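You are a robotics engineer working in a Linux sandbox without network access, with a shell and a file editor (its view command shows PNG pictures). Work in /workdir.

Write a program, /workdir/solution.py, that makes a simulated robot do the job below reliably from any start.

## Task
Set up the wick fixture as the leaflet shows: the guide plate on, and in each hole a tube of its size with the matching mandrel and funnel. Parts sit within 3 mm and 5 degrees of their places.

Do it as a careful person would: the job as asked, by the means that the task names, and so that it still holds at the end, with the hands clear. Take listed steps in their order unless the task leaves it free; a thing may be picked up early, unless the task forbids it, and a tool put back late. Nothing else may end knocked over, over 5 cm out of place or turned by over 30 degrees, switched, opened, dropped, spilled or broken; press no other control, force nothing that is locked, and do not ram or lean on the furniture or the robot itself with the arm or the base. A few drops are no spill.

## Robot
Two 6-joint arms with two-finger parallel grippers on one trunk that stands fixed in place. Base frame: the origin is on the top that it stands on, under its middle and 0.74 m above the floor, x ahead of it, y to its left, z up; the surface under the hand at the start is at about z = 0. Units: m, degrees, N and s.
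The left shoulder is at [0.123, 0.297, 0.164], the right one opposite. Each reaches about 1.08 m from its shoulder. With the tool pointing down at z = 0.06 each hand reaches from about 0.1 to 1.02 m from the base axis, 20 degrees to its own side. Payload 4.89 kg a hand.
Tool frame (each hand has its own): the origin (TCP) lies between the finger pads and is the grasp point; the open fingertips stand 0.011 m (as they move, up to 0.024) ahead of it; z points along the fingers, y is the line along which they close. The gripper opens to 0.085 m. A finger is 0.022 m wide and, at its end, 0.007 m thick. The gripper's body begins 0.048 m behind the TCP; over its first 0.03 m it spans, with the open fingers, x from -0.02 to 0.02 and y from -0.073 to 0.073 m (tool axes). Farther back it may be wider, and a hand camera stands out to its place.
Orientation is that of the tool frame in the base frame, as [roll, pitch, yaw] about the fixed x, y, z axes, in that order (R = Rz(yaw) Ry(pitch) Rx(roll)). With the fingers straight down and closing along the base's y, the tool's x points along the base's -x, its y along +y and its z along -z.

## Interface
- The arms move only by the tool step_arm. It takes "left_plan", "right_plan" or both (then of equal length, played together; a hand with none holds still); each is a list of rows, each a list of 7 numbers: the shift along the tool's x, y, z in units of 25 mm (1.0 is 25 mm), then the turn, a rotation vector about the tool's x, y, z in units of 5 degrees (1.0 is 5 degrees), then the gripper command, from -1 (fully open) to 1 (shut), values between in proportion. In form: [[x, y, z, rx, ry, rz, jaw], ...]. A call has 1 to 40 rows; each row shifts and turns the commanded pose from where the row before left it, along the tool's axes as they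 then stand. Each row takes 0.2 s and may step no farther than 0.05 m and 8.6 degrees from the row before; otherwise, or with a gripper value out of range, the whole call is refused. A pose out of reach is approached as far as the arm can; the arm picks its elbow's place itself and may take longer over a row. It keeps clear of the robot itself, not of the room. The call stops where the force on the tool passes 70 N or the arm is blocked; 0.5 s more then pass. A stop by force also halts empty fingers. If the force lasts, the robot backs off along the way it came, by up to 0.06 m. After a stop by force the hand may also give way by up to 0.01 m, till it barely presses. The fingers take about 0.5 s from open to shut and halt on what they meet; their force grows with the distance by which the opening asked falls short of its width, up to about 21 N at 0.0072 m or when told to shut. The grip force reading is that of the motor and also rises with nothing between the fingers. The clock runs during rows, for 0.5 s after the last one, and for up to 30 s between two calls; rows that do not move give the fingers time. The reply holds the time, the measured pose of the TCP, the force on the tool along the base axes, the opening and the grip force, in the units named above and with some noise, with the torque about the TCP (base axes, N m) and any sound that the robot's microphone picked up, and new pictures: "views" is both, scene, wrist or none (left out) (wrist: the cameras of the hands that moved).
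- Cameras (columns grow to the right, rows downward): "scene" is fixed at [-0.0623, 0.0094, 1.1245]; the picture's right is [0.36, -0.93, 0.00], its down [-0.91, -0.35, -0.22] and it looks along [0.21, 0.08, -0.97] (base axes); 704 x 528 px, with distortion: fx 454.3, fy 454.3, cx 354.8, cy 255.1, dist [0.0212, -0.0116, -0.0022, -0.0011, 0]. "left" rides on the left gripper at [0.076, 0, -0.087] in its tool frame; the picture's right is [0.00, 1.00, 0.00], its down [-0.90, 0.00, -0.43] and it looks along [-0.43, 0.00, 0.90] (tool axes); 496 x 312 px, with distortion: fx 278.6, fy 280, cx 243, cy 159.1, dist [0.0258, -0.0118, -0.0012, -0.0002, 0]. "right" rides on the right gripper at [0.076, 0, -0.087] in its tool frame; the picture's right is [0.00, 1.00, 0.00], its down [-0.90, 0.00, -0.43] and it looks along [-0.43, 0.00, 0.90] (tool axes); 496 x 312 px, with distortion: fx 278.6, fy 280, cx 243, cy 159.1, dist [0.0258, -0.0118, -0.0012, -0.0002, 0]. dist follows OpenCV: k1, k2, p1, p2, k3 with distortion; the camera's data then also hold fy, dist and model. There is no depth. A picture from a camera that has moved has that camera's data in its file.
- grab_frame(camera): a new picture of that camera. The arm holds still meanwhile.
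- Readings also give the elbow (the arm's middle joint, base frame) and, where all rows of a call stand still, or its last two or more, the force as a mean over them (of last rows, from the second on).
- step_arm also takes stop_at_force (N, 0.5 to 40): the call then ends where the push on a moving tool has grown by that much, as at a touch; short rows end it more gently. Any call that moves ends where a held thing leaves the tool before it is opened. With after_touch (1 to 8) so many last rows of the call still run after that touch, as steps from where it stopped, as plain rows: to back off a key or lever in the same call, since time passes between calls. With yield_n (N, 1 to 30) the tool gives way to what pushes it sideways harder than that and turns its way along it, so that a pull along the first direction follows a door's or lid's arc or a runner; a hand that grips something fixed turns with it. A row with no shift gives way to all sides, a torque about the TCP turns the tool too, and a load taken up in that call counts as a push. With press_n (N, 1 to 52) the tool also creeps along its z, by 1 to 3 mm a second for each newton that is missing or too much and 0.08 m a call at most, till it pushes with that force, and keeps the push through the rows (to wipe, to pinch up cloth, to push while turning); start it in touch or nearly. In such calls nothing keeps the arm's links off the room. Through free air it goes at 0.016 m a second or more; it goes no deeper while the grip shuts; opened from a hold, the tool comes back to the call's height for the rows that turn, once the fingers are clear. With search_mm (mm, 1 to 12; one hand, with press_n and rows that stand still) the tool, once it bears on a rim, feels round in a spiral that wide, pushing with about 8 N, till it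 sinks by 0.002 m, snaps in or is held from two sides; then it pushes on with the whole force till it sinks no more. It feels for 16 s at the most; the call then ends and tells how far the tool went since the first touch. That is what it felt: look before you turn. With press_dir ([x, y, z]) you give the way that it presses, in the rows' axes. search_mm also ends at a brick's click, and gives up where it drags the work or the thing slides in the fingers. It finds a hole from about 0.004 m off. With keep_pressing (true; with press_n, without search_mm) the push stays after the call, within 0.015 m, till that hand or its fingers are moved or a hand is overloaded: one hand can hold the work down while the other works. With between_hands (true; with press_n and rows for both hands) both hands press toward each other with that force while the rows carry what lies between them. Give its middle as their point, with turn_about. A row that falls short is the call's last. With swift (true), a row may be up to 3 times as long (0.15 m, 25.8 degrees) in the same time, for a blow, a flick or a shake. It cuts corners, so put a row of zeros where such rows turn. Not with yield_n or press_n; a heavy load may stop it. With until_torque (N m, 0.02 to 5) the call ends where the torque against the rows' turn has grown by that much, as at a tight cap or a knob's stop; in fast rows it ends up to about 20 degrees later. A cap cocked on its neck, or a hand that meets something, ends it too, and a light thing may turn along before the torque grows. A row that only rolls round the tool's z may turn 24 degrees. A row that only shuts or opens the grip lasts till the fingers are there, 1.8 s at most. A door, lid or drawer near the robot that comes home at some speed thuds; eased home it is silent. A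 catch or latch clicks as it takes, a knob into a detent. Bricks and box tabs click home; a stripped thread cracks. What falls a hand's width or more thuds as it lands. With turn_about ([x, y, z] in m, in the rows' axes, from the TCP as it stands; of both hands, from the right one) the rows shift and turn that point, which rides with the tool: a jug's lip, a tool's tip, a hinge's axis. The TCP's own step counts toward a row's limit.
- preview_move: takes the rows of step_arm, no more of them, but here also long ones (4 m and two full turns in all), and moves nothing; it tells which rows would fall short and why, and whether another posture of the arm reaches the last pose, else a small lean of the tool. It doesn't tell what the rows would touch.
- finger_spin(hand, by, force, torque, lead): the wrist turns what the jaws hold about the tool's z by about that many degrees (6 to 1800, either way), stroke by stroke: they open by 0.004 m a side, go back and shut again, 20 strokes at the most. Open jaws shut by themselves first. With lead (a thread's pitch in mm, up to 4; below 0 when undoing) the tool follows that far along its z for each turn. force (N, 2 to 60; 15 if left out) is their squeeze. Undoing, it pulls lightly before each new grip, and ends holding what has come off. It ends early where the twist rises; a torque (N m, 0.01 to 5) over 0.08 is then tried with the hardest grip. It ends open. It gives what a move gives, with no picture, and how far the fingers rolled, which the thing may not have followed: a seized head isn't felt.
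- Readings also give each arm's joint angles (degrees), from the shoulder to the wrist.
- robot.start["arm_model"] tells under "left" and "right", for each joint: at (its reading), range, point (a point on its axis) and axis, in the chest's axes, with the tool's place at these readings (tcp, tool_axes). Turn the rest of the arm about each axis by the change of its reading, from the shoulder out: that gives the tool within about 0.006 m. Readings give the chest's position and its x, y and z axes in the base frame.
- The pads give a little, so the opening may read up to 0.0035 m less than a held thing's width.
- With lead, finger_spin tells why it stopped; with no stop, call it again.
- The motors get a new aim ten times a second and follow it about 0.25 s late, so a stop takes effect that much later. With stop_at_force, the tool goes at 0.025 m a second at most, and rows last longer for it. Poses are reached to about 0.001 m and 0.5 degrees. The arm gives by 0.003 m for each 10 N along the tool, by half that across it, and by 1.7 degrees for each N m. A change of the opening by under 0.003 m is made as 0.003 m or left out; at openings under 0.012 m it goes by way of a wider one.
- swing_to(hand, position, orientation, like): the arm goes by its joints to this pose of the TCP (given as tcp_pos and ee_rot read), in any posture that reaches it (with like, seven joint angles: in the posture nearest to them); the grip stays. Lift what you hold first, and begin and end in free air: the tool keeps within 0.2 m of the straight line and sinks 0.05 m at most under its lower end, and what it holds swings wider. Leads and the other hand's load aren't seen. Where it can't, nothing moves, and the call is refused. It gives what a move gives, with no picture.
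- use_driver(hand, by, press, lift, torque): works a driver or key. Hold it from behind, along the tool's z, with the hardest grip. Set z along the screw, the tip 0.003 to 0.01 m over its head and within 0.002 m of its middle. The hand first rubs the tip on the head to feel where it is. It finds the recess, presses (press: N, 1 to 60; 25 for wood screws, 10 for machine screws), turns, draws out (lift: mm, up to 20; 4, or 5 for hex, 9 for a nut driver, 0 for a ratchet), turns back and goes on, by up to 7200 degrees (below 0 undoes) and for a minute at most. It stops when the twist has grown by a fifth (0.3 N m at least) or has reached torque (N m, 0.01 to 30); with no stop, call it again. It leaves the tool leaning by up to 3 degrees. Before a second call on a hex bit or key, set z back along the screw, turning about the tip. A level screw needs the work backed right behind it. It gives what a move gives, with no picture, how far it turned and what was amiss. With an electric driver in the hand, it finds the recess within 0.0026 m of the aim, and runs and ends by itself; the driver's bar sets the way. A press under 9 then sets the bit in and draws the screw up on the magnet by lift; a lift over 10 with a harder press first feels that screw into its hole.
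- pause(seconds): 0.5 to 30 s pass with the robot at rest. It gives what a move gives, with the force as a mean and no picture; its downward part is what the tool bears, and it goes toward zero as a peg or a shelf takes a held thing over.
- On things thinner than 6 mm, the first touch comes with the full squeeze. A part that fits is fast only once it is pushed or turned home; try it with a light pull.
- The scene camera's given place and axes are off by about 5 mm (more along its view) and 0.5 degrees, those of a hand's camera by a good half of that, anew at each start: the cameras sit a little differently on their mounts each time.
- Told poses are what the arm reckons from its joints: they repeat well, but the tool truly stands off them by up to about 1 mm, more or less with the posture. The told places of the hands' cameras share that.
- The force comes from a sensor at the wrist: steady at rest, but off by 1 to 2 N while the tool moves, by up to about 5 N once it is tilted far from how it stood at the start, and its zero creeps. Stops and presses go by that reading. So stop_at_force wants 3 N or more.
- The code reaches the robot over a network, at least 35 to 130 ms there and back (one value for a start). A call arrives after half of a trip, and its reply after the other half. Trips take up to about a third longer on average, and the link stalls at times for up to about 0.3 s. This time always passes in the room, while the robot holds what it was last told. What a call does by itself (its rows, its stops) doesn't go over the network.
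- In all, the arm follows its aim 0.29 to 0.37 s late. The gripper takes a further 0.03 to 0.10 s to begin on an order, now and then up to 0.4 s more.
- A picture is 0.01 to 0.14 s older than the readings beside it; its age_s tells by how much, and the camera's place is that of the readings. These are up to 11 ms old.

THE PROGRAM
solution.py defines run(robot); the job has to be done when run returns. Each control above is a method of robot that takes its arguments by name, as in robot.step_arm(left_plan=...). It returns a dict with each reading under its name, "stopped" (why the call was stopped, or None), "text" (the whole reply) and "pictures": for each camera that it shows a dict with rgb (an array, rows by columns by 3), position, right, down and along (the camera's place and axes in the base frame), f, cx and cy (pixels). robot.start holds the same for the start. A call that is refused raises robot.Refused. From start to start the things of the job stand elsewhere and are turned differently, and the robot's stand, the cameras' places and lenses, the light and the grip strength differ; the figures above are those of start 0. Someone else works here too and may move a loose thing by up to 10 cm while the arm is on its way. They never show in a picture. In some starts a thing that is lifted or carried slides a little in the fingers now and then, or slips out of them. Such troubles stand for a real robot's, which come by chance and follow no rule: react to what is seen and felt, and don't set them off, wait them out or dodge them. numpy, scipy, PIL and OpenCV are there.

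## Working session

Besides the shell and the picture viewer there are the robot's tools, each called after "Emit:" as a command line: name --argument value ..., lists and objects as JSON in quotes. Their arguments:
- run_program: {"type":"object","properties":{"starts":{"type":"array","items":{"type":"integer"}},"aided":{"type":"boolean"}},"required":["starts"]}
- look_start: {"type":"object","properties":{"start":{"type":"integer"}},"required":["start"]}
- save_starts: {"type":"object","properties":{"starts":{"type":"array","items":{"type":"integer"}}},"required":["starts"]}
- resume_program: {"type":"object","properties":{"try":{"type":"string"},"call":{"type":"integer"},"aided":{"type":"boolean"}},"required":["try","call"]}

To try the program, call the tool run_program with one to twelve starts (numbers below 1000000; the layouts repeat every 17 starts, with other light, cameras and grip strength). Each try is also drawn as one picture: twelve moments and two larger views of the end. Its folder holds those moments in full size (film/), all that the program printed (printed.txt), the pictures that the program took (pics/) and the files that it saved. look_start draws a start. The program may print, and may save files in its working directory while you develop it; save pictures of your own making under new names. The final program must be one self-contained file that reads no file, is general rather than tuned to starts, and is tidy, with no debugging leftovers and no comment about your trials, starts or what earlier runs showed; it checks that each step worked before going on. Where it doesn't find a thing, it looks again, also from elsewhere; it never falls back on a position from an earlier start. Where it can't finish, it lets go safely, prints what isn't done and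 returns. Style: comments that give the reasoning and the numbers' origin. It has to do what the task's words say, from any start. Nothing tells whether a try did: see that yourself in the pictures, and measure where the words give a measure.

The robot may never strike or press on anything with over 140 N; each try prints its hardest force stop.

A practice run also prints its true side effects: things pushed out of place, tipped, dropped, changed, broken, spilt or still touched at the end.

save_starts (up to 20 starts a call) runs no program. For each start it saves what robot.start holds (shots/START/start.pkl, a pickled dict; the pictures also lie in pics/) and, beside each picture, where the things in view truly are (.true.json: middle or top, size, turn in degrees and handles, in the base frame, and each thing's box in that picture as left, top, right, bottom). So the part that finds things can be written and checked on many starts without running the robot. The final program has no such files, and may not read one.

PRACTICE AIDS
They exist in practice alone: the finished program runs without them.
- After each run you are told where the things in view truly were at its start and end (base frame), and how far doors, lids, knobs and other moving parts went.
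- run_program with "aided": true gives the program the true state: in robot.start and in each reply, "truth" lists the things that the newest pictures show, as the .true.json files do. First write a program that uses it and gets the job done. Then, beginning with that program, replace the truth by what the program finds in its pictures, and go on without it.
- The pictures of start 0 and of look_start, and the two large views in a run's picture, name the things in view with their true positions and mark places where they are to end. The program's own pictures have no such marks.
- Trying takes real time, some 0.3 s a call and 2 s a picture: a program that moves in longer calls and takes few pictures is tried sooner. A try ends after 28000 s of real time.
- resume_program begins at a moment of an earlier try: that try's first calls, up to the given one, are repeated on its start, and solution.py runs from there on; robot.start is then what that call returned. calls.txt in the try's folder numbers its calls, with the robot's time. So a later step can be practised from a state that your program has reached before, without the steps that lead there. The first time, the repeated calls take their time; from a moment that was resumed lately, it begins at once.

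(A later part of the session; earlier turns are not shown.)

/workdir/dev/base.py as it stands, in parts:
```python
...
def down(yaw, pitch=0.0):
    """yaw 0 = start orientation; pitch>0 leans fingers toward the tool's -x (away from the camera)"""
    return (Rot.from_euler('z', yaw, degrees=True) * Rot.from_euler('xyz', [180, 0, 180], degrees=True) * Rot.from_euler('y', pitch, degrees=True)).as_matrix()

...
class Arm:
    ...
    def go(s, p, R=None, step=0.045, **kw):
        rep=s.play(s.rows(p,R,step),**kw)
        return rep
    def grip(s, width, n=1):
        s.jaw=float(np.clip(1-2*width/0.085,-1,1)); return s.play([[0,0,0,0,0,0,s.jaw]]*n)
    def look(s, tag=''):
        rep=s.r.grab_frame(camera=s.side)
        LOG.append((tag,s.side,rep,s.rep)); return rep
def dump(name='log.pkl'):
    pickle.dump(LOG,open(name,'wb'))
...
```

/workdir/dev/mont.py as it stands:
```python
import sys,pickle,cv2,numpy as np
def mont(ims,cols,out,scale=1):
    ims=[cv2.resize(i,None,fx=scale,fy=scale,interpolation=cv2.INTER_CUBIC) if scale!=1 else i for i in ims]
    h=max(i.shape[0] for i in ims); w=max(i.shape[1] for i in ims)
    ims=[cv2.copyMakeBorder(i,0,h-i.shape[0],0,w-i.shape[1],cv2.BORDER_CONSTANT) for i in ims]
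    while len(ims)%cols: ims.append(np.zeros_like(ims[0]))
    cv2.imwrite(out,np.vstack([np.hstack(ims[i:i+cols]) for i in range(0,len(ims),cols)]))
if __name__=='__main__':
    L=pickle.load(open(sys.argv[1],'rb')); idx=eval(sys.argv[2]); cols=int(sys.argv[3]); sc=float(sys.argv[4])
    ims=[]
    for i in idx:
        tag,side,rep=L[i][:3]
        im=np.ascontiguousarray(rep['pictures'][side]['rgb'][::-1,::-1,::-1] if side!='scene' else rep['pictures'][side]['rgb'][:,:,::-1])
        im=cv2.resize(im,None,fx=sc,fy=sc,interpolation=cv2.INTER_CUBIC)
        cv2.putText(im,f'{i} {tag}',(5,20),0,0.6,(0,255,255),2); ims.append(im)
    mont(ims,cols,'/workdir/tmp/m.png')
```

View /workdir/tmp/m.png

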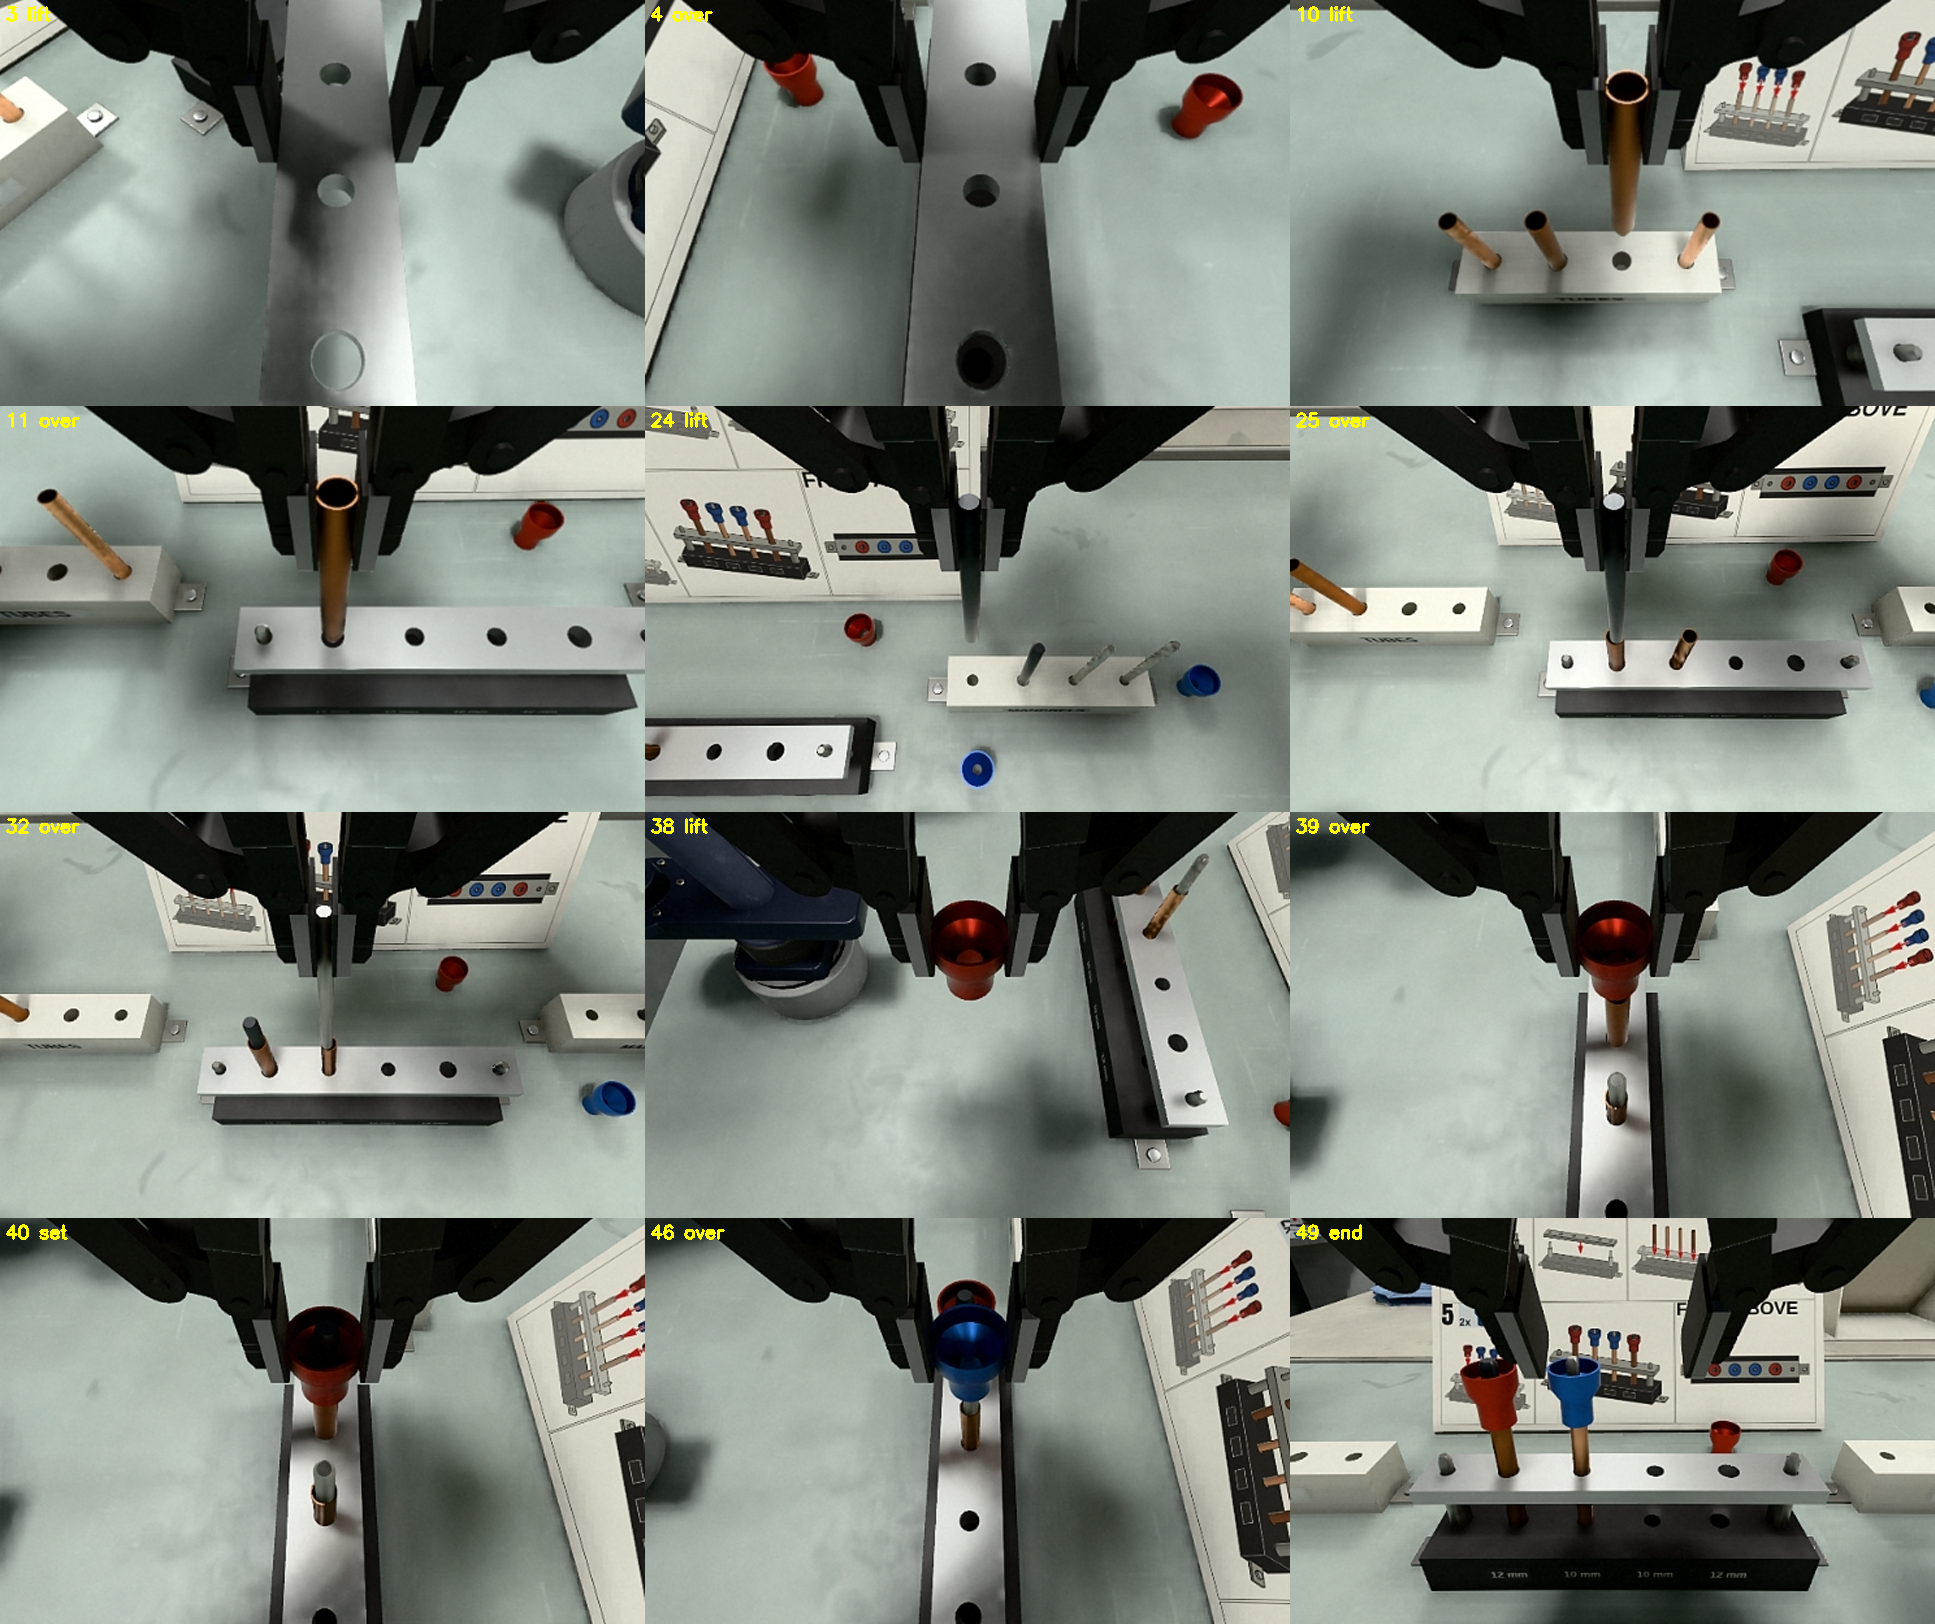

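```bash
cd /workdir/dev; cat > ex4.py <<'EOF'
import re
def run(robot):
    L=Arm(robot,'left'); Rr=Arm(robot,'right')
    rng=np.random.default_rng(1)
    Rr.go([0.5,-0.6,0.4],down(0)); L.go([0.36,0.15,0.35],down(0)); L.grip(0.05)
    data=[]
    t0=time.time()
    def probe(a,tgt,R,kind):
        rows=a.rows(tgt,R,step=0.03,turn=8)
        if len(rows)>40: return
        rep=robot.preview_move(**{a.side+'_plan':rows})
        data.append((a.side,kind,a.p.copy(),a.R.copy(),np.array(tgt),R,len(rows),rep['text'],a.w))
    for start,kind,n in [([0.36,0.15,0.10],'base',150),([0.22,0.0,0.08],'pole',250),([0.45,0.5,0.06],'base',150),([0.25,0.05,0.35],'pole',100)]:
        L.go([*L.p[:2],0.3]); L.go([*start[:2],0.3]); L.go(start)
        for k in range(n):
            c=np.array([0.06,0.42]) if kind=='base' else np.array([0,0.0])
            tgt=[*(c+rng.normal(size=2)*[0.05,0.07]),start[2]+rng.uniform(-0.05,0.1)]
            yaw=rng.uniform(-150,110); pitch=rng.choice([0,0,-15,-30,-45,15,30])
            probe(L,tgt,down(yaw,pitch),kind)
    print(time.time()-t0)
    pickle.dump(data,open('probe.pkl','wb'))
    L.go([*L.p[:2],0.3]); L.go([0.22,0.1,0.2],down(0))
    L.go([0.22,0.1,0.15],down(-120,-30)); L.look('pole')
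    L.go([0.2,0.15,0.10],down(-120,-40)); L.look('pole')
    L.go([0.2,0.1,0.3],down(-130,-40)); L.look('pole')
    L.go([0.25,0.0,0.2],down(-160,-40)); L.look('pole')
    L.go([0.18,0.0,0.2],down(-160,0)); L.look('pole')
    L.go([0.16,0.1,0.2],down(-90,0)); L.look('pole')
    dump()
EOF
cat base.py ex4.py > ../solution.py
```

```text
(no output)
```

Emit:
run_program --starts '[5]'

```text
start 5: the program ran to its end; ended at 132 s after 679 calls; force stops 0; side effects: none; picture: runs/007_start5/film.png
truly, at the start (base frame, m): guide plate middle [0.49, 0.275, 0.005], turned 67.0 degrees; wide copper tube middle [0.4, 0.222, 0.06], turned -90.0 degrees; thick mandrel middle [0.4, -0.293, 0.068], turned -90.0 degrees; wide funnel middle [0.515, -0.442, 0.016], turned 10.0 degrees; narrow copper tube middle [0.4, 0.267, 0.06], turned -90.0 degrees; thin mandrel middle [0.4, -0.384, 0.068], turned -90.0 degrees; narrow copper tube middle [0.4, 0.132, 0.06], turned -90.0 degrees; thin mandrel middle [0.401, -0.429, 0.068], turned -90.0 degrees; narrow funnel middle [0.303, -0.309, 0.016], turned 162.0 degrees; wide copper tube middle [0.4, 0.177, 0.06], turned -90.0 degrees; thick mandrel middle [0.4, -0.338, 0.068], turned -90.0 degrees; wide funnel middle [0.41, 0.014, 0.016], turned 40.0 degrees; wick leaflet middle [0.576, -0.099, 0.133], turned -86.0 degrees
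truly, at the end (base frame, m): guide plate middle [0.49, 0.275, 0.005], turned 67.0 degrees; wide copper tube middle [0.4, 0.222, 0.06], turned -90.0 degrees; thick mandrel middle [0.4, -0.293, 0.068], turned -90.0 degrees; wide funnel middle [0.515, -0.442, 0.016], turned 10.0 degrees; narrow copper tube middle [0.4, 0.267, 0.06], turned -90.0 degrees; thin mandrel middle [0.4, -0.384, 0.068], turned -90.0 degrees; narrow copper tube middle [0.4, 0.132, 0.06], turned -90.0 degrees; thin mandrel middle [0.401, -0.429, 0.068], turned -90.0 degrees; wide copper tube middle [0.4, 0.177, 0.06], turned -90.0 degrees; thick mandrel middle [0.4, -0.338, 0.068], turned -90.0 degrees; wide funnel middle [0.41, 0.014, 0.016], turned 40.0 degrees
118.02613830566406
```

```bash
cd /workdir; python3 dev/mont.py runs/007_start5/log.pkl "range(6)" 3 1.2; python3 -c "
import pickle,re,collections
D=pickle.load(open('runs/007_start5/probe.pkl','rb'))
c=collections.Counter()
for d in D:
    m=re.search(r'\(row (\d+): ([^;]*);',d[7]); c[(d[1],m.group(2) if m else d[7])]+=1
for k,v in c.items(): print(k,v)
print(D[0][7]); print(D[1][7])
"
```

```text
('base', "the arm would meet the robot's body") 296
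('base', 'every row is in reach') 3
('pole', "the arm would meet the robot's body") 225
('pole', 'every row is in reach') 117
('pole', 'the arm would meet the other arm') 3
('pole', 'joint 6 at its end (1 is at the shoulder)') 5
('base', 'joint 6 at its end (1 is at the shoulder)') 1
left hand would fall short: row 8, 9, 10, 11, 12, 13, 14, 15 (row 8: the arm would meet the robot's body; short by 0.028 m and 6.0 degrees; no clear posture reaches the last pose from here)
left hand would fall short: row 7, 8, 9, 10, 11, 12, 13 (row 7: the arm would meet the robot's body; short by 0.023 m and 1.0 degrees; no clear posture reaches the last pose from here)
```

View /workdir/tmp/m.png

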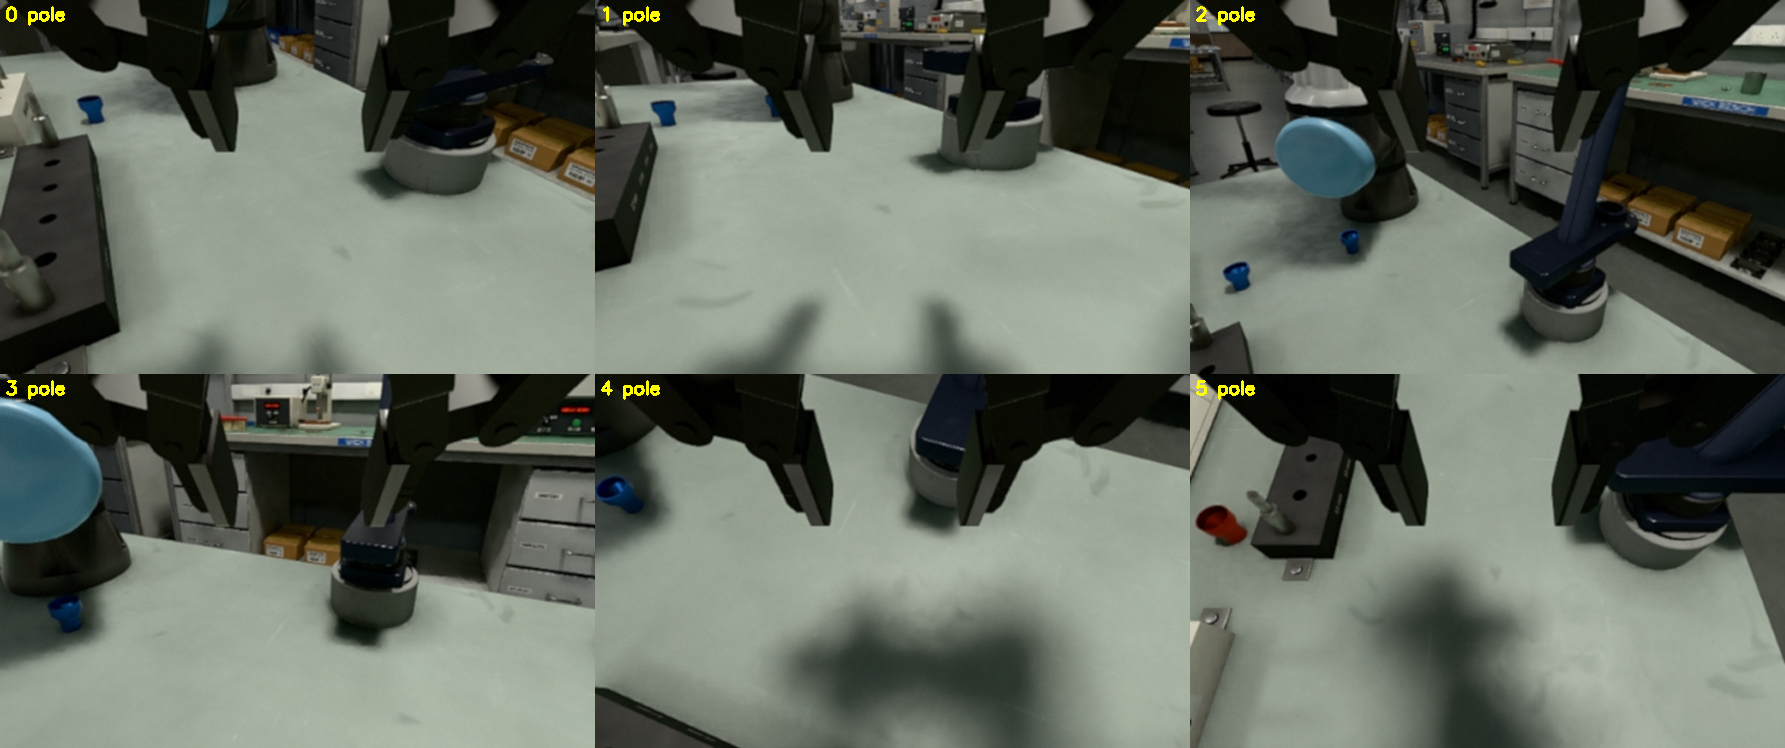

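```bash
cd /workdir/dev; cat > fitcol.py <<'EOF'
import pickle,re,numpy as np
from scipy.spatial.transform import Rotation as Rot
from scipy.optimize import least_squares
D=pickle.load(open('../runs/007_start5/probe.pkl','rb'))
def ik(p,R,B=np.array([0.06,0.42,0]),s=1):
    z=R[:,:,2]; W=p-0.242*z; d=W[:,:2]-B[:2]; r=np.hypot(*d.T)
    a=np.arctan2(d[:,1],d[:,0])+s*np.arcsin(np.clip(0.134/r,-1,1))
    h=np.stack([np.cos(a),np.sin(a),0*a],1); l=s*np.stack([np.sin(a),-np.cos(a),0*a],1)
    n=s*np.cross(l,z); n/=np.linalg.norm(n,axis=1)[:,None]
    w1=W-0.1*n; u=((w1-B)*h).sum(1); v=w1[:,2]-0.164; dd=np.hypot(u,v)
    q4=np.arccos(np.clip((dd**2-0.425**2-0.392**2)/(2*0.425*0.392),-1,1))
    q2=np.arctan2(u,v)-np.arctan2(0.392*np.sin(q4),0.425+0.392*np.cos(q4))
    S=B+[0,0,0.164]+0*h; E=S+0.425*(np.sin(q2)[:,None]*h+np.cos(q2)[:,None]*[0,0,1])
    return dict(a=a,h=h,l=l,n=n,W=W,S=S,E=E,w1=w1-0.134*l,q2=q2,q4=q4,z=z,p=p,R=R,B=B+0*h)
P=[];RR=[];K=[];FREE=[]
for side,kind,p0,R0,t,R,n,txt,w in D:
    m=re.search(r"\(row (\d+): the arm would meet the robot's body; short by ([\d.]+) m and ([\d.]+)",txt)
    rv=Rot.from_matrix(R0.T@R).as_rotvec()
    if m:
        f=int(m.group(1))/n-float(m.group(2))/np.linalg.norm(t-p0)
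        P.append(p0+f*(t-p0)); RR.append(R0@Rot.from_rotvec(rv*f).as_matrix()); K.append(kind)
    elif 'every' in txt: FREE.append((t,R))
P=np.array(P);RR=np.array(RR);K=np.array(K)
k=ik(P,RR)
def seg(a,b,n): return a[:,None]+np.linspace(0,1,n)[None,:,None]*(b-a)[:,None]
def T(k,pts): return k['p'][:,None]+np.einsum('nij,mj->nmi',k['R'],np.array(pts,float))
def parts(k):
    l=k['l'];Z=np.array([0,0,1.])
    return dict(base=(seg(k['B']+0*Z,k['B']+0.183*Z,8),0.06),sh=(seg(k['S']+0.038*l,k['S']+0.158*l,6),0.06),
      up=(seg(k['S']+0.138*l,k['E']+0.138*l,20),0.05),fore=(seg(k['E']+0.007*l,k['w1']+0.007*l,20),0.038),
      w1=(seg(k['w1']-0.013*l,k['w1']+0.127*l,8),0.04),w2=(seg(k['W']-0.11*k['n'],k['W']+0.01*k['n'],8),0.04),
      w3=(seg(k['W']-0.02*k['z'],k['W']+0.13*k['z'],10),0.04),
      kn=(T(k,[[0,y,z] for y in [-0.045,0,0.045] for z in [-0.05,-0.075]]),0.02),
      fi=(T(k,[[0,y,z] for y in [-0.03,0.03] for z in [-0.02,-0.005,0.01]]),0.012),
      cam=(T(k,[[0.076,0,-0.1],[0.05,0,-0.11]]),0.025))
def dist(A,B): return np.linalg.norm(A[0][:,:,None]-B[0][:,None],axis=3).min((1,2))-A[1]-B[1]
pt=parts(k)
pairs=[(a,b) for a in ['w1','w2','w3','kn','fi','cam'] for b in ['base','sh','up']]+[('cam','fore'),('kn','fore'),('w3','fore'),('cam','w1'),('fore','sh'),('fore','base')]
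M=np.array([dist(pt[a],pt[b]) for a,b in pairs]).T
sel=K=='base'
for j,pr in enumerate(pairs):
    s=sel&(M.argmin(1)==j)
    if s.sum(): print(pr,s.sum(),np.round(np.percentile(M[s,j],[0,10,50,90,100])*1000))
print('q4',np.degrees(k['q4'][sel]).max(), 'r',np.percentile(np.hypot(*(P[sel,:2]-[0.06,0.42]).T),[0,10,50,90,100]))
def pole(X,th):
    r0,h0,bx,by,z0,z1,px,sl,pr=th
    d1=np.hypot(np.maximum(np.hypot(X[...,0],X[...,1])-r0,0),np.maximum(X[...,2]-h0,0))
    d2=np.linalg.norm(np.maximum(np.maximum(X-[bx,by,z1],[-0.1,-by,z0]-X),0),axis=-1)
    u=np.array([-sl,0,1]);u/=np.linalg.norm(u);Y=X-[px,0,0.1]; t=np.maximum(Y@u,0); d3=np.linalg.norm(Y-t[...,None]*u,axis=-1)-pr
    return np.stack([d1,d2,d3],-1)
sel=(K=='pole')&(M.min(1)>0.03)
names=['fore','w1','w2','w3','kn','fi','cam']
def pd(th,pt): return np.stack([pole(pt[a][0],th).min(1)-pt[a][1] for a in names],1)
th0=np.array([0.05,0.04,0.07,0.028,0.09,0.11,0.0,0.2,0.02])
r=least_squares(lambda th:np.r_[pd(th,pt)[sel].min((1,2))-0.01,(th-th0)*[.1]*1],th0,loss='soft_l1',f_scale=0.005)
print(np.round(r.x,3)); A=pd(r.x,pt)[sel].reshape(sel.sum(),-1)
for j in range(A.shape[1]):
    s=A.argmin(1)==j
    if s.sum(): print(names[j//3],j%3,s.sum(),np.round(np.percentile(A[s,j],[0,10,50,90,100])*1000))
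kf=ik(np.array([f[0] for f in FREE]),np.array([f[1] for f in FREE])); print('free',np.round(np.sort(pd(r.x,parts(kf)).min((1,2)))[:12]*1000))
EOF
python3 fitcol.py
```

```text
('w1', 'base') 69 [38. 39. 40. 40. 42.]
('w2', 'up') 1 [41. 41. 41. 41. 41.]
('kn', 'base') 1 [21. 21. 21. 21. 21.]
('kn', 'sh') 72 [16. 19. 29. 35. 48.]
('fi', 'base') 1 [35. 35. 35. 35. 35.]
('fi', 'sh') 5 [14. 16. 25. 30. 30.]
('cam', 'base') 1 [30. 30. 30. 30. 30.]
('cam', 'sh') 146 [ 2. 13. 21. 28. 39.]
q4 159.19704385221942 r [0.11828962 0.16395375 0.21786563 0.26927025 0.3041496 ]
[0.045 0.043 0.096 0.125 0.118 0.075 0.003 0.234 0.003]
w2 2 19 [ 8.  8.  9. 11. 11.]
w3 2 3 [ 8.  8.  8. 13. 14.]
kn 1 20 [ 2.  3.  5.  9. 14.]
kn 2 32 [ 9. 10. 12. 14. 17.]
fi 0 24 [ 8.  8. 10. 13. 14.]
fi 1 37 [10. 10. 11. 15. 38.]
fi 2 12 [11. 11. 13. 15. 15.]
cam 2 77 [ 0.  5.  9. 12. 15.]
free [ 3.  4.  4.  8.  8. 10. 10. 10. 11. 11. 11. 11.]
```

```bash
cd /workdir/dev; cat > fitcol2.py <<'EOF'
exec(open('fitcol.py').read().split("def parts")[0])
kf=ik(np.array([f[0] for f in FREE]),np.array([f[1] for f in FREE]))
P0=dict(rb=0.085,rs=0.07,s1=0.158,ru=0.075,rw1=0.05,rw2=0.05,rw3=0.05,rk=0.03,ky=0.04,kz=-0.045,rf=0.018,fy=0.03,fz=0.01,cx=0.076,cz=-0.1,rc=0.035,cy=0.005,
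  r0=0.05,h0=0.04,bx=0.07,by=0.028,z0=0.09,z1=0.11,px=0.0,sl=0.23,pr=0.02)
names=list(P0); th0=np.array([P0[n] for n in names])
def sd(X,a,b):
    d=b-a; t=np.clip(np.einsum('nmi,ni->nm',X-a[:,None],d)/(d*d).sum(1)[:,None],0,1)
    return np.linalg.norm(X-a[:,None]-t[...,None]*d[:,None],axis=2)
def allD(k,th):
    q=dict(zip(names,th)); l=k['l'];Z=np.array([0,0,1.])
    H=dict(w1=(seg(k['w1']-0.013*l,k['w1']+0.127*l,8),q['rw1']),w2=(seg(k['W']-0.11*k['n'],k['W']+0.01*k['n'],8),q['rw2']),
      w3=(seg(k['W']-0.02*k['z'],k['W']+0.13*k['z'],10),q['rw3']),
      kn=(T(k,[[0,y*q['ky'],z] for y in [-1,0,1] for z in [q['kz'],-0.08]]),q['rk']),
      fi=(T(k,[[0,y*q['fy'],z] for y in [-1,1] for z in [-0.02,-0.005,q['fz']]]),q['rf']),
      cam=(T(k,[[q['cx'],q['cy'],q['cz']],[q['cx'],-q['cy'],q['cz']],[0.04,0,-0.11]]),q['rc']))
    out={}
    for a,(X,r) in H.items():
        out[a,'base']=sd(X,k['B'],k['B']+0.183*Z).min(1)-r-q['rb']
        out[a,'sh']=sd(X,k['S'],k['S']+q['s1']*l).min(1)-r-q['rs']
        out[a,'up']=sd(X,k['S']+0.138*l,k['E']+0.138*l).min(1)-r-q['ru']
        out[a,'foot']=np.hypot(np.maximum(np.hypot(X[...,0],X[...,1])-q['r0'],0),np.maximum(X[...,2]-q['h0'],0)).min(1)-r
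        out[a,'brk']=np.linalg.norm(np.maximum(np.maximum(X-[q['bx'],q['by'],q['z1']],[-0.1,-q['by'],q['z0']]-X),0),axis=-1).min(1)-r
        o=np.array([q['px'],0,0.1])+0*l
        out[a,'pole']=sd(X,o,o+[-q['sl']*.8,0,.8]).min(1)-r-q['pr']
    return list(out),np.stack(list(out.values()),1)
r=least_squares(lambda th:np.r_[allD(k,th)[1].min(1),np.minimum(allD(kf,th)[1].min(1),0),(th-th0)*0.3],th0,loss='soft_l1',f_scale=0.004)
print({n:round(float(v),3) for n,v in zip(names,r.x)})
keys,A=allD(k,r.x)
for j,kk in enumerate(keys):
    s=A.argmin(1)==j
    if s.sum(): print(kk,s.sum(),np.round(np.percentile(A[s,j],[0,10,50,90,100])*1000))
print('free',np.round(np.sort(allD(kf,r.x)[1].min(1))[:12]*1000))
EOF
python3 fitcol2.py
```

```text
{'rb': 0.088, 'rs': 0.066, 's1': 0.158, 'ru': 0.086, 'rw1': 0.051, 'rw2': 0.042, 'rw3': 0.043, 'rk': 0.024, 'ky': 0.047, 'kz': -0.06, 'rf': 0.015, 'fy': 0.027, 'fz': 0.016, 'cx': 0.083, 'cz': -0.104, 'rc': 0.016, 'cy': 0.006, 'r0': 0.051, 'h0': 0.042, 'bx': 0.079, 'by': 0.036, 'z0': 0.104, 'z1': 0.081, 'px': 0.002, 'sl': 0.242, 'pr': 0.014}
('w1', 'base') 95 [-2. -1.  0.  1. 16.]
('w1', 'pole') 8 [-2. -2. -2. -1. -1.]
('w2', 'pole') 15 [-2. -1. -0.  1. 10.]
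('w3', 'up') 1 [20. 20. 20. 20. 20.]
('w3', 'pole') 6 [-3. -3. -1.  2.  4.]
('kn', 'base') 4 [-8. -7. -2.  0.  1.]
('kn', 'up') 89 [-6. -3.  0.  3. 11.]
('kn', 'brk') 4 [-1. -1.  1.  3.  3.]
('kn', 'pole') 45 [-6. -3. -1.  2.  4.]
('fi', 'base') 5 [-5. -4. -1.  2.  2.]
('fi', 'up') 3 [1. 1. 1. 1. 1.]
('fi', 'foot') 28 [-2. -1. -0.  1.  3.]
('fi', 'brk') 35 [-3. -3. -0.  2.  5.]
('fi', 'pole') 16 [-1. -1.  0.  2.  4.]
('cam', 'base') 4 [-3. -3. -0.  0.  1.]
('cam', 'sh') 1 [-0. -0. -0. -0. -0.]
('cam', 'up') 98 [-5. -3. -1.  2.  8.]
('cam', 'pole') 64 [-4. -1.  1.  2.  4.]
free [-2. -1.  1.  3.  3.  4.  4.  5.  5.  6.  6.  6.]
```

```bash
cd /workdir/dev
cat > p1_model.py <<'EOF'
"""Set up the wick fixture in the leaflet's order: guide plate, tubes, mandrels, funnels.

Everything is found with the hand cameras: a survey from above gives rough places, and a
model of each thing's edges is then fitted to close pictures, on the table, in the hand and in
its seat.  Lengths are in metres, angles in degrees, frames are 4 x 4 matrices in the base frame.
"""
import itertools
from dataclasses import dataclass, field

import cv2
import numpy as np
from scipy import fft, ndimage
from scipy.spatial.transform import Rotation

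MM = 1e-3
UP = np.array([0.0, 0.0, 1.0])


class Setback(Exception):
    """A step did not work; it may be tried again after a new look."""


# ---------------------------------------------------------------------------------- frames

def frame(position=(0, 0, 0), yaw=0.0, pitch=0.0, roll=0.0):
    matrix = np.eye(4)
    matrix[:3, :3] = Rotation.from_euler("xyz", [roll, pitch, yaw], degrees=True).as_matrix()
    matrix[:3, 3] = position
    return matrix


def nudge(step):
    """The frame of a small step: three shifts, then a rotation vector in degrees."""
    matrix = np.eye(4)
    matrix[:3, :3] = Rotation.from_rotvec(step[3:6], degrees=True).as_matrix()
    matrix[:3, 3] = step[:3]
    return matrix


def shifted(pose, shift):
    moved = pose.copy()
    moved[:3, 3] += shift
    return moved


def apply(pose, points):
    return np.asarray(points, float) @ pose[:3, :3].T + pose[:3, 3]


def unit(vectors):
    return vectors / np.maximum(np.linalg.norm(vectors, axis=-1, keepdims=True), 1e-12)


def heading(vector):
    return float(np.degrees(np.arctan2(vector[1], vector[0])))


def wrap(angle):
    return (angle + 180.0) % 360.0 - 180.0


def along_axis(origin, axis):
    """A frame at origin whose z is axis, reached from upright by the shortest turn."""
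    axis = unit(np.asarray(axis, float))
    slope = np.degrees(np.arccos(np.clip(axis[2], -1, 1)))
    return frame(origin, heading(axis), slope) @ frame(yaw=-heading(axis))


def lean(pose):
    """The angle between a frame's z and the vertical."""
    return float(np.degrees(np.arccos(np.clip(pose[2, 2], -1, 1))))


inverse = np.linalg.inv
FINGERS_DOWN = frame(pitch=180.0)


def tool(position, yaw, pitch=0.0):
    """A tool pose whose jaws close level.

    At yaw 0 the camera is on the robot's side and looks ahead.  A positive pitch raises the
    camera over the fingers, a negative one lowers it beside them.
    """
    return frame(position, yaw, pitch) @ FINGERS_DOWN


def tools(coordinates):
    """Tool poses for rows of x, y, z, yaw, pitch, roll."""
    poses = np.tile(np.eye(4), (len(coordinates), 1, 1))
    poses[:, :3, :3] = Rotation.from_euler("xyz", coordinates[:, :2:-1], degrees=True).as_matrix()
    poses[:, :3, 3] = coordinates[:, :3]
    return poses @ FINGERS_DOWN


def tool_angles(pose):
    """Yaw, pitch and roll of a tool pose, as tool() counts them."""
    return Rotation.from_matrix((pose @ FINGERS_DOWN)[:3, :3]).as_euler("xyz", degrees=True)[::-1]


# ------------------------------------------------------------------------------- the parts
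# Sizes are the parts' own, triangulated from hand-camera pictures.  Bars have their x along
# their length and their origin in the middle of the top face.

SEATS = (-0.0675, -0.0225, 0.0225, 0.0675)      # 45 mm pitch, in the block and in both racks
SEAT_IS_WIDE = (True, False, False, True)       # the leaflet's and the block's 12, 10, 10, 12 mm
POSTS = (-0.105, 0.105)
BLOCK_SIZE = (0.240, 0.060, 0.030)
PLATE_SIZE = (0.240, 0.036, 0.010)
RACK_SIZE = (0.180, 0.045, 0.040)
PLATE_TOP = 0.072                               # plate lying on the posts' shoulders
PIN_TOP = 0.086
RACK_FLOOR = 0.005
SHEET_WIDTH, SHEET_HEIGHT, SHEET_LEAN, STAND_DEPTH = 0.420, 0.297, 28.0, 0.195


# ---------------------------------------------------------------------- solids and clearance

@dataclass
class Solid:
    """A box whose upright edges are rounded by radius; with no length and width, a cylinder."""
    pose: np.ndarray
    half: tuple
    radius: float = 0.0


def bar_solid(pose, size):
    return Solid(pose @ frame((0, 0, -size[2] / 2)), tuple(np.array(size) / 2))


def cylinder(start, end, radius):
    start, end = np.asarray(start, float), np.asarray(end, float)
    return Solid(along_axis((start + end) / 2, end - start),
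                 (0.0, 0.0, np.linalg.norm(end - start) / 2), radius)


def gap_to_solids(centres, radii, solids):
    """For each pose (first axis), the least gap between its balls and the solids."""
    gap = np.ones(len(centres))
    for solid in solids:
        local = np.abs((centres - solid.pose[:3, 3]) @ solid.pose[:3, :3]) - solid.half
        side = np.hypot(np.maximum(local[..., 0], 0), np.maximum(local[..., 1], 0)) - solid.radius
        distance = np.hypot(np.maximum(side, 0), np.maximum(local[..., 2], 0))
        gap = np.minimum(gap, (distance - radii).min(axis=1))
    return gap


def gap_to_links(centres, radii, start, end, radius):
    """The same for one capsule that moves with the pose."""
    span = (end - start)[:, None]
    offset = centres - start[:, None]
    share = np.clip((offset * span).sum(-1) / (span * span).sum(-1), 0, 1)
    return (np.linalg.norm(offset - share[..., None] * span, axis=-1) - radii).min(axis=1) - radius


# The mast between the arms: foot, bracket and pole, as large as preview_move takes them.
MAST = [cylinder((0, 0, 0), (0, 0, 0.042), 0.051),
        cylinder((0, 0, 0), (0, 0, 0.090), 0.036),
        Solid(frame((-0.010, 0, 0.093)), (0.089, 0.036, 0.013)),
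        cylinder((0.002, 0, 0.10), (-0.192, 0, 0.90), 0.017)]


def fingertip(opening):
    """How far the fingertips stand ahead of the TCP: 11 mm when open, 24 mm when shut."""
    return 0.024 - 0.013 * (max(opening - 0.010, 0.0) / 0.075) ** 2.3


def hand_balls(opening):
    """Rows of x, y, z, radius in the tool frame that fill the fingers, gripper and camera."""
    tip, half = fingertip(opening), opening / 2
    balls = []
    for side in (-1, 1):
        balls += [(x, side * (half + 0.004), tip - back, 0.0045)
                  for x in (-0.007, 0.0, 0.007) for back in (0.0045, 0.012)]
        balls += [(x, side * (half + 0.008), tip - 0.023, 0.008) for x in (-0.004, 0.004)]
        balls += [(0, side * (half + 0.011), tip - 0.038, 0.013),
                  (0, side * (half + 0.015), tip - 0.055, 0.017),
                  (0, side * (0.038 + 0.35 * half), -0.060, 0.023),
                  (0, side * 0.045, -0.082, 0.023)]
    balls += [(0, 0, -0.070, 0.025), (0, 0, -0.100, 0.042), (0.050, 0, -0.112, 0.018),
              (0.083, -0.006, -0.103, 0.018), (0.083, 0.006, -0.103, 0.018)]
    return np.array(balls)


class Arm:
    """Where an arm's links are for given tool poses, elbow up as it stands at the start.

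    The lengths are the distances between the joint axes in robot.start["arm_model"].
    """
    SHOULDER_HEIGHT, UPPER, FORE, WRIST, REACH_BACK = 0.164, 0.425, 0.392, 0.100, 0.242
    UPPER_ASIDE, FORE_ASIDE, TOOL_ASIDE = 0.138, 0.007, 0.134

    def __init__(self, base):
        self.base = np.array([base[0], base[1], 0.0])
        self.inward = np.sign(base[1])          # the two arms mirror each other

    def bearing(self, points):
        offset = np.atleast_2d(points)[:, :2] - self.base[:2]
        aside = np.clip(self.TOOL_ASIDE / np.linalg.norm(offset, axis=1), -1, 1)
        return np.arctan2(offset[:, 1], offset[:, 0]) + self.inward * np.arcsin(aside)

    def links(self, poses):
        """Capsules (start, end, radius) by name, and whether each pose is within the joints' range."""
        pointing = poses[:, :3, 2]
        wrist = poses[:, :3, 3] - self.REACH_BACK * pointing
        bearing = self.bearing(wrist)
        ahead = np.stack([np.cos(bearing), np.sin(bearing), 0 * bearing], axis=1)
        aside = self.inward * np.cross(ahead, UP)
        wrist_axis = self.inward * unit(np.cross(aside, pointing))
        fore_end = wrist - self.WRIST * wrist_axis - self.TOOL_ASIDE * aside
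        shoulder = self.base + self.SHOULDER_HEIGHT * UP + 0 * ahead
        out, up = ((fore_end - shoulder) * ahead).sum(1), (fore_end - shoulder)[:, 2]
        bend = np.arccos(np.clip((out ** 2 + up ** 2 - self.UPPER ** 2 - self.FORE ** 2)
                                 / (2 * self.UPPER * self.FORE), -1, 1))
        raise_ = np.arctan2(out, up) - np.arctan2(self.FORE * np.sin(bend),
                                                  self.UPPER + self.FORE * np.cos(bend))
        elbow = shoulder + self.UPPER * (np.sin(raise_)[:, None] * ahead + np.cos(raise_)[:, None] * UP)
        # Limits: a few degrees inside the joints' ranges, and away from the straight elbow
        # and the straight wrist, where small tool moves need large joint moves.
        roll_cosine = -(poses[:, :3, 0] * wrist_axis).sum(1)
        within = ((np.linalg.norm((wrist - self.base)[:, :2], axis=1) > self.TOOL_ASIDE + 0.02)
                  & (bend > np.radians(15)) & (bend < np.radians(161))
                  & (raise_ > np.radians(-90)) & (np.abs(bearing) < np.radians(150))
                  & (np.abs((aside * pointing).sum(1)) < 0.91)
                  & (roll_cosine > np.cos(np.radians(170))))
        return {"base": (self.base + 0 * ahead, self.base + 0.183 * UP + 0 * ahead, 0.075),
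                "shoulder": (shoulder, shoulder + 0.158 * aside, 0.062),
                "upper": (shoulder + self.UPPER_ASIDE * aside, elbow + self.UPPER_ASIDE * aside, 0.055),
                "elbow": (elbow, elbow + 0.147 * aside, 0.060),
                "fore": (elbow + self.FORE_ASIDE * aside, fore_end + self.FORE_ASIDE * aside, 0.045),
                "wrist 1": (fore_end - 0.013 * aside, fore_end + 0.127 * aside, 0.048),
                "wrist 2": (wrist - 0.110 * wrist_axis, wrist + 0.010 * wrist_axis, 0.043),
                "wrist 3": (wrist - 0.020 * pointing, wrist + 0.130 * pointing, 0.043)}, within

    def solids(self, pose, opening):
        """The arm as an obstacle for the other one."""
        links, _ = self.links(pose[None])
        solids = []
        for start, end, radius in links.values():
            cap = radius * unit(end[0] - start[0])
            solids.append(cylinder(start[0] - cap, end[0] + cap, radius + 0.010))
        return solids + [Solid(pose @ frame((0.035, 0, -0.050)), (0.070, 0.035 + opening / 2, 0.075))]

    def gaps(self, poses, opening, room, robot, load=None):
        """For each pose, the gap to the room and the gap to the robot itself.

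        load holds the balls of a held thing in the tool frame.  Out of reach counts as no gap.
        """
        links, within = self.links(poses)

        def balls_of(names):
            counts = [12 if name in ("upper", "fore") else 5 for name in names]
            centres = [np.linspace(links[name][0], links[name][1], count, axis=1)
                       for name, count in zip(names, counts)]
            return np.concatenate(centres, axis=1), np.repeat([links[name][2] for name in names], counts)

        carried = hand_balls(opening) if load is None else np.vstack([hand_balls(opening), load])
        centres = carried[:, :3] @ poses[:, :3, :3].transpose(0, 2, 1) + poses[:, None, :3, 3]
        wrist_centres, wrist_radii = balls_of(["wrist 1", "wrist 2", "wrist 3"])
        end = np.concatenate([centres, wrist_centres], axis=1), np.r_[carried[:, 3], wrist_radii]
        arm_centres, arm_radii = balls_of(["shoulder", "upper", "elbow", "fore"])
        whole = np.concatenate([end[0], arm_centres], axis=1), np.r_[end[1], arm_radii]
        # The fingertips may go down to the table; the rest of the hand has to stay off it.
        above_table = (end[0][..., 2] - end[1] + np.where(end[1] < 0.01, 0.012, 0)).min(axis=1)
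        room_gap = np.minimum(gap_to_solids(*whole, room), above_table)
        # The radii of these three include the margin that the robot keeps from itself.
        robot_gap = np.min([gap_to_links(*end, *links["base"][:2], 0.090),
                            gap_to_links(*end, *links["shoulder"][:2], 0.068),
                            gap_to_links(*end, *links["upper"][:2], 0.086),
                            gap_to_solids(*whole, robot)], axis=0)
        return room_gap, np.where(within, robot_gap, -1.0)
EOF
cat > layouts.py <<'EOF'
import json,numpy as np
def layout(i,root='/workdir/shots'):
    th={}
    for c in ['scene','left','right']:
        for t in json.load(open(f'{root}/{i}/pics/000_{c}.true.json'))['things']: th[(t['name'],tuple(t['centre']))]=t
    T=list(th.values()); tubes=[t['centre'] for t in T if 'tube' in t['name']]
    X0=np.mean([t[0] for t in tubes]); Yc=round(np.mean([t[1] for t in tubes])-0.28,2)
    pl=[t for t in T if t['name']=='guide plate'][0]; lf=[t for t in T if t['name']=='wick leaflet'][0]
    return dict(X0=X0,Yc=Yc,plate=(pl['centre'][:2],pl['yaw']),leaf=(lf['centre'][:2],lf['yaw']),funnels=[(t['centre'][:2],'wide' in t['name']) for t in T if 'funnel' in t['name']])
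EOF
cat > feas.py <<'EOF'
exec(open('p1_model.py').read())
from layouts import layout
arms={'L':Arm((0.06,0.42)),'R':Arm((0.06,-0.42))}
park={'L':tool((0.35,0.62,0.35),0),'R':tool((0.35,-0.62,0.35),0)}
def best(cands,opening,room,approach=0.04):
    out={}
    for s,a in arms.items():
        o='R' if s=='L' else 'L'
        P=np.array([c[1] for c in cands]); rob=MAST+arms[o].solids(park[o],0.085)
        g=np.minimum(*a.gaps(P,opening,room,rob)); Q=P.copy(); Q[:,2,3]+=approach
        g=np.minimum(g,np.minimum(*a.gaps(Q,opening,room,rob)))
        sc=np.minimum(g,0.012)*1000-np.array([c[2] for c in cands]); sc[g<0.003]=-99; j=sc.argmax()
        out[s]=(cands[j][0],round(g[j]*1000)) if sc[j]>-99 else None
    return out
for i in range(17):
    l=layout(i); X0,Yc=l['X0'],l['Yc']
    blk=frame((X0-0.06,Yc,0.03),90); lf=frame((*l['leaf'][0],0),l['leaf'][1]+90)@frame((-0.0965,0,0))
    room=[bar_solid(blk,BLOCK_SIZE)]+[bar_solid(frame((X0,Yc+d,0.04),90),RACK_SIZE) for d in (-.28,.28)]
    room+=[cylinder((X0-.06,Yc+d,0),(X0-.06,Yc+d,0.086),0.007) for d in POSTS]
    room+=[Solid(lf@frame(pitch=SHEET_LEAN)@frame((0.005,0,0.15)),(0.006,0.21,0.15)),Solid(lf@frame((0.1,0,0.002)),(0.1,0.21,0.003))]
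    rods=[cylinder((X0,Yc+d+s,0),(X0,Yc+d+s,h),0.006) for d,h in ((-.28,.13),(.28,.115)) for s in SEATS]
    fun=[cylinder((*f[0],0),(*f[0],0.032),0.014) for f in l['funnels']]
    (px,py),yaw=l['plate']; pl=frame((px,py,0.01),yaw)
    c=[((f,p,o),tool(apply(pl,(o,0,0))+[0,0,-0.002],yaw+f,p)@frame((0,0,-0.016)),abs(p)*0.1+abs(o)*200) for f in (0,180) for p in (0,-15,15,-25,30,45,55) for o in (0,-0.02,0.02,-0.06,0.06,-0.1,0.1)]
    print(i,'plate',best(c,0.05,room+rods+fun))
    for k,r in enumerate(rods):
        top=apply(r.pose,(0,0,r.half[2]))
        c=[((y,p),tool(top-[0,0,0.016],y,p)@frame((0,0,-0.012)),abs(p)*0.1+abs(y)*0.01) for y in range(-180,180,15) for p in (0,-15,15,-30,30,45)]
        b=best(c,0.026,room+rods[:k]+rods[k+1:]+fun); s='R' if k<4 else 'L'
        if b[s] is None or b[s][0][1]!=0 or b[s][1]<8: print('    rod',k,b)
    full=[cylinder((X0-.06,Yc+s,0),(X0-.06,Yc+s,0.146),0.014) for s in SEATS]
    for k,f in enumerate(l['funnels']):
        c=[((y,p),tool((*f[0],0.026),y,p)@frame((0,0,-0.014)),abs(p)*0.1+abs(y)*0.01) for y in range(-180,180,15) for p in (0,-15,15,-25,30,45,55)]
        b=best(c,0.045,room+full+fun[:k]+fun[k+1:])
        if not any(v and v[0][1]==0 and v[1]>=8 for v in b.values()): print('    funnel',f,b)
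EOF
time python3 feas.py
```

```text
0 plate {'L': ((180, 55, 0), 10), 'R': None}
    funnel ([0.091, -0.213], False) {'L': ((0, -15), 18), 'R': ((-45, -15), 14)}
1 plate {'L': ((0, -15, 0), 13), 'R': ((180, 55, 0), 9)}
    funnel ([0.204, -0.263], False) {'L': None, 'R': ((15, 15), 16)}
2 plate {'L': ((0, -15, 0), 13), 'R': ((0, -15, 0), 10)}
    funnel ([0.07, -0.048], False) {'L': ((-75, 15), 8), 'R': ((-75, 15), 8)}
3 plate {'L': ((0, -15, 0), 13), 'R': ((0, 0, -0.02), 13)}
    funnel ([0.097, -0.295], False) {'L': ((-60, -25), 14), 'R': ((45, 45), 19)}
4 plate {'L': ((180, -25, 0), 12), 'R': ((180, -15, 0.1), 9)}
5 plate {'L': ((0, 0, 0), 15), 'R': ((0, 0, 0), 15)}
6 plate {'L': ((0, 0, 0), 15), 'R': ((0, 0, 0), 15)}
    funnel ([0.106, 0.009], True) {'L': ((0, 15), 18), 'R': ((0, 15), 18)}
7 plate {'L': ((180, 30, 0), 12), 'R': ((0, 45, 0), 10)}
    funnel ([0.401, -0.009], False) {'L': ((-15, 30), 9), 'R': ((-15, 30), 8)}
    funnel ([0.108, -0.04], True) {'L': ((0, 15), 20), 'R': ((0, 15), 20)}
8 plate {'L': ((0, 0, 0), 15), 'R': ((0, -15, 0), 13)}
9 plate {'L': ((0, 45, 0), 10), 'R': ((0, 30, 0), 10)}
    funnel ([0.105, -0.039], False) {'L': ((-45, 15), 5), 'R': ((-45, 15), 5)}
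10 plate {'L': ((0, 0, 0), 15), 'R': None}
    funnel ([0.085, -0.038], True) {'L': ((-30, 30), 13), 'R': ((-30, 30), 13)}
    funnel ([0.556, -0.138], False) {'L': ((75, -15), 12), 'R': ((75, -15), 16)}
11 plate {'L': ((180, 30, 0), 12), 'R': ((180, -25, 0), 12)}
    funnel ([0.059, -0.067], True) {'L': ((-75, 15), 16), 'R': ((-75, 15), 16)}
    funnel ([0.238, -0.296], False) {'L': ((30, 55), 9), 'R': ((0, 15), 19)}
12 plate {'L': ((0, 15, 0), 13), 'R': ((0, 15, 0), 13)}
    funnel ([0.234, -0.12], False) {'L': ((0, -15), 14), 'R': ((0, -15), 14)}
13 plate {'L': ((0, 45, 0), 10), 'R': None}
14 plate {'L': ((180, 55, 0), 10), 'R': None}
    funnel ([0.128, -0.263], False) {'L': ((-45, -25), 17), 'R': ((-120, -15), 12)}
    funnel ([0.19, -0.231], False) {'L': ((-45, -25), 16), 'R': ((0, 15), 21)}
15 plate {'L': ((180, 0, 0), 15), 'R': ((0, 0, 0), 15)}
16 plate {'L': ((0, -15, 0), 13), 'R': ((0, 15, 0), 13)}
    funnel ([0.281, -0.317], False) {'L': ((-165, -25), 16), 'R': ((0, 15), 29)}
    funnel ([0.114, 0.008], True) {'L': ((0, 15), 26), 'R': ((0, 15), 26)}
real	0m13.988s
user	0m13.126s
sys	0m0.916s
```

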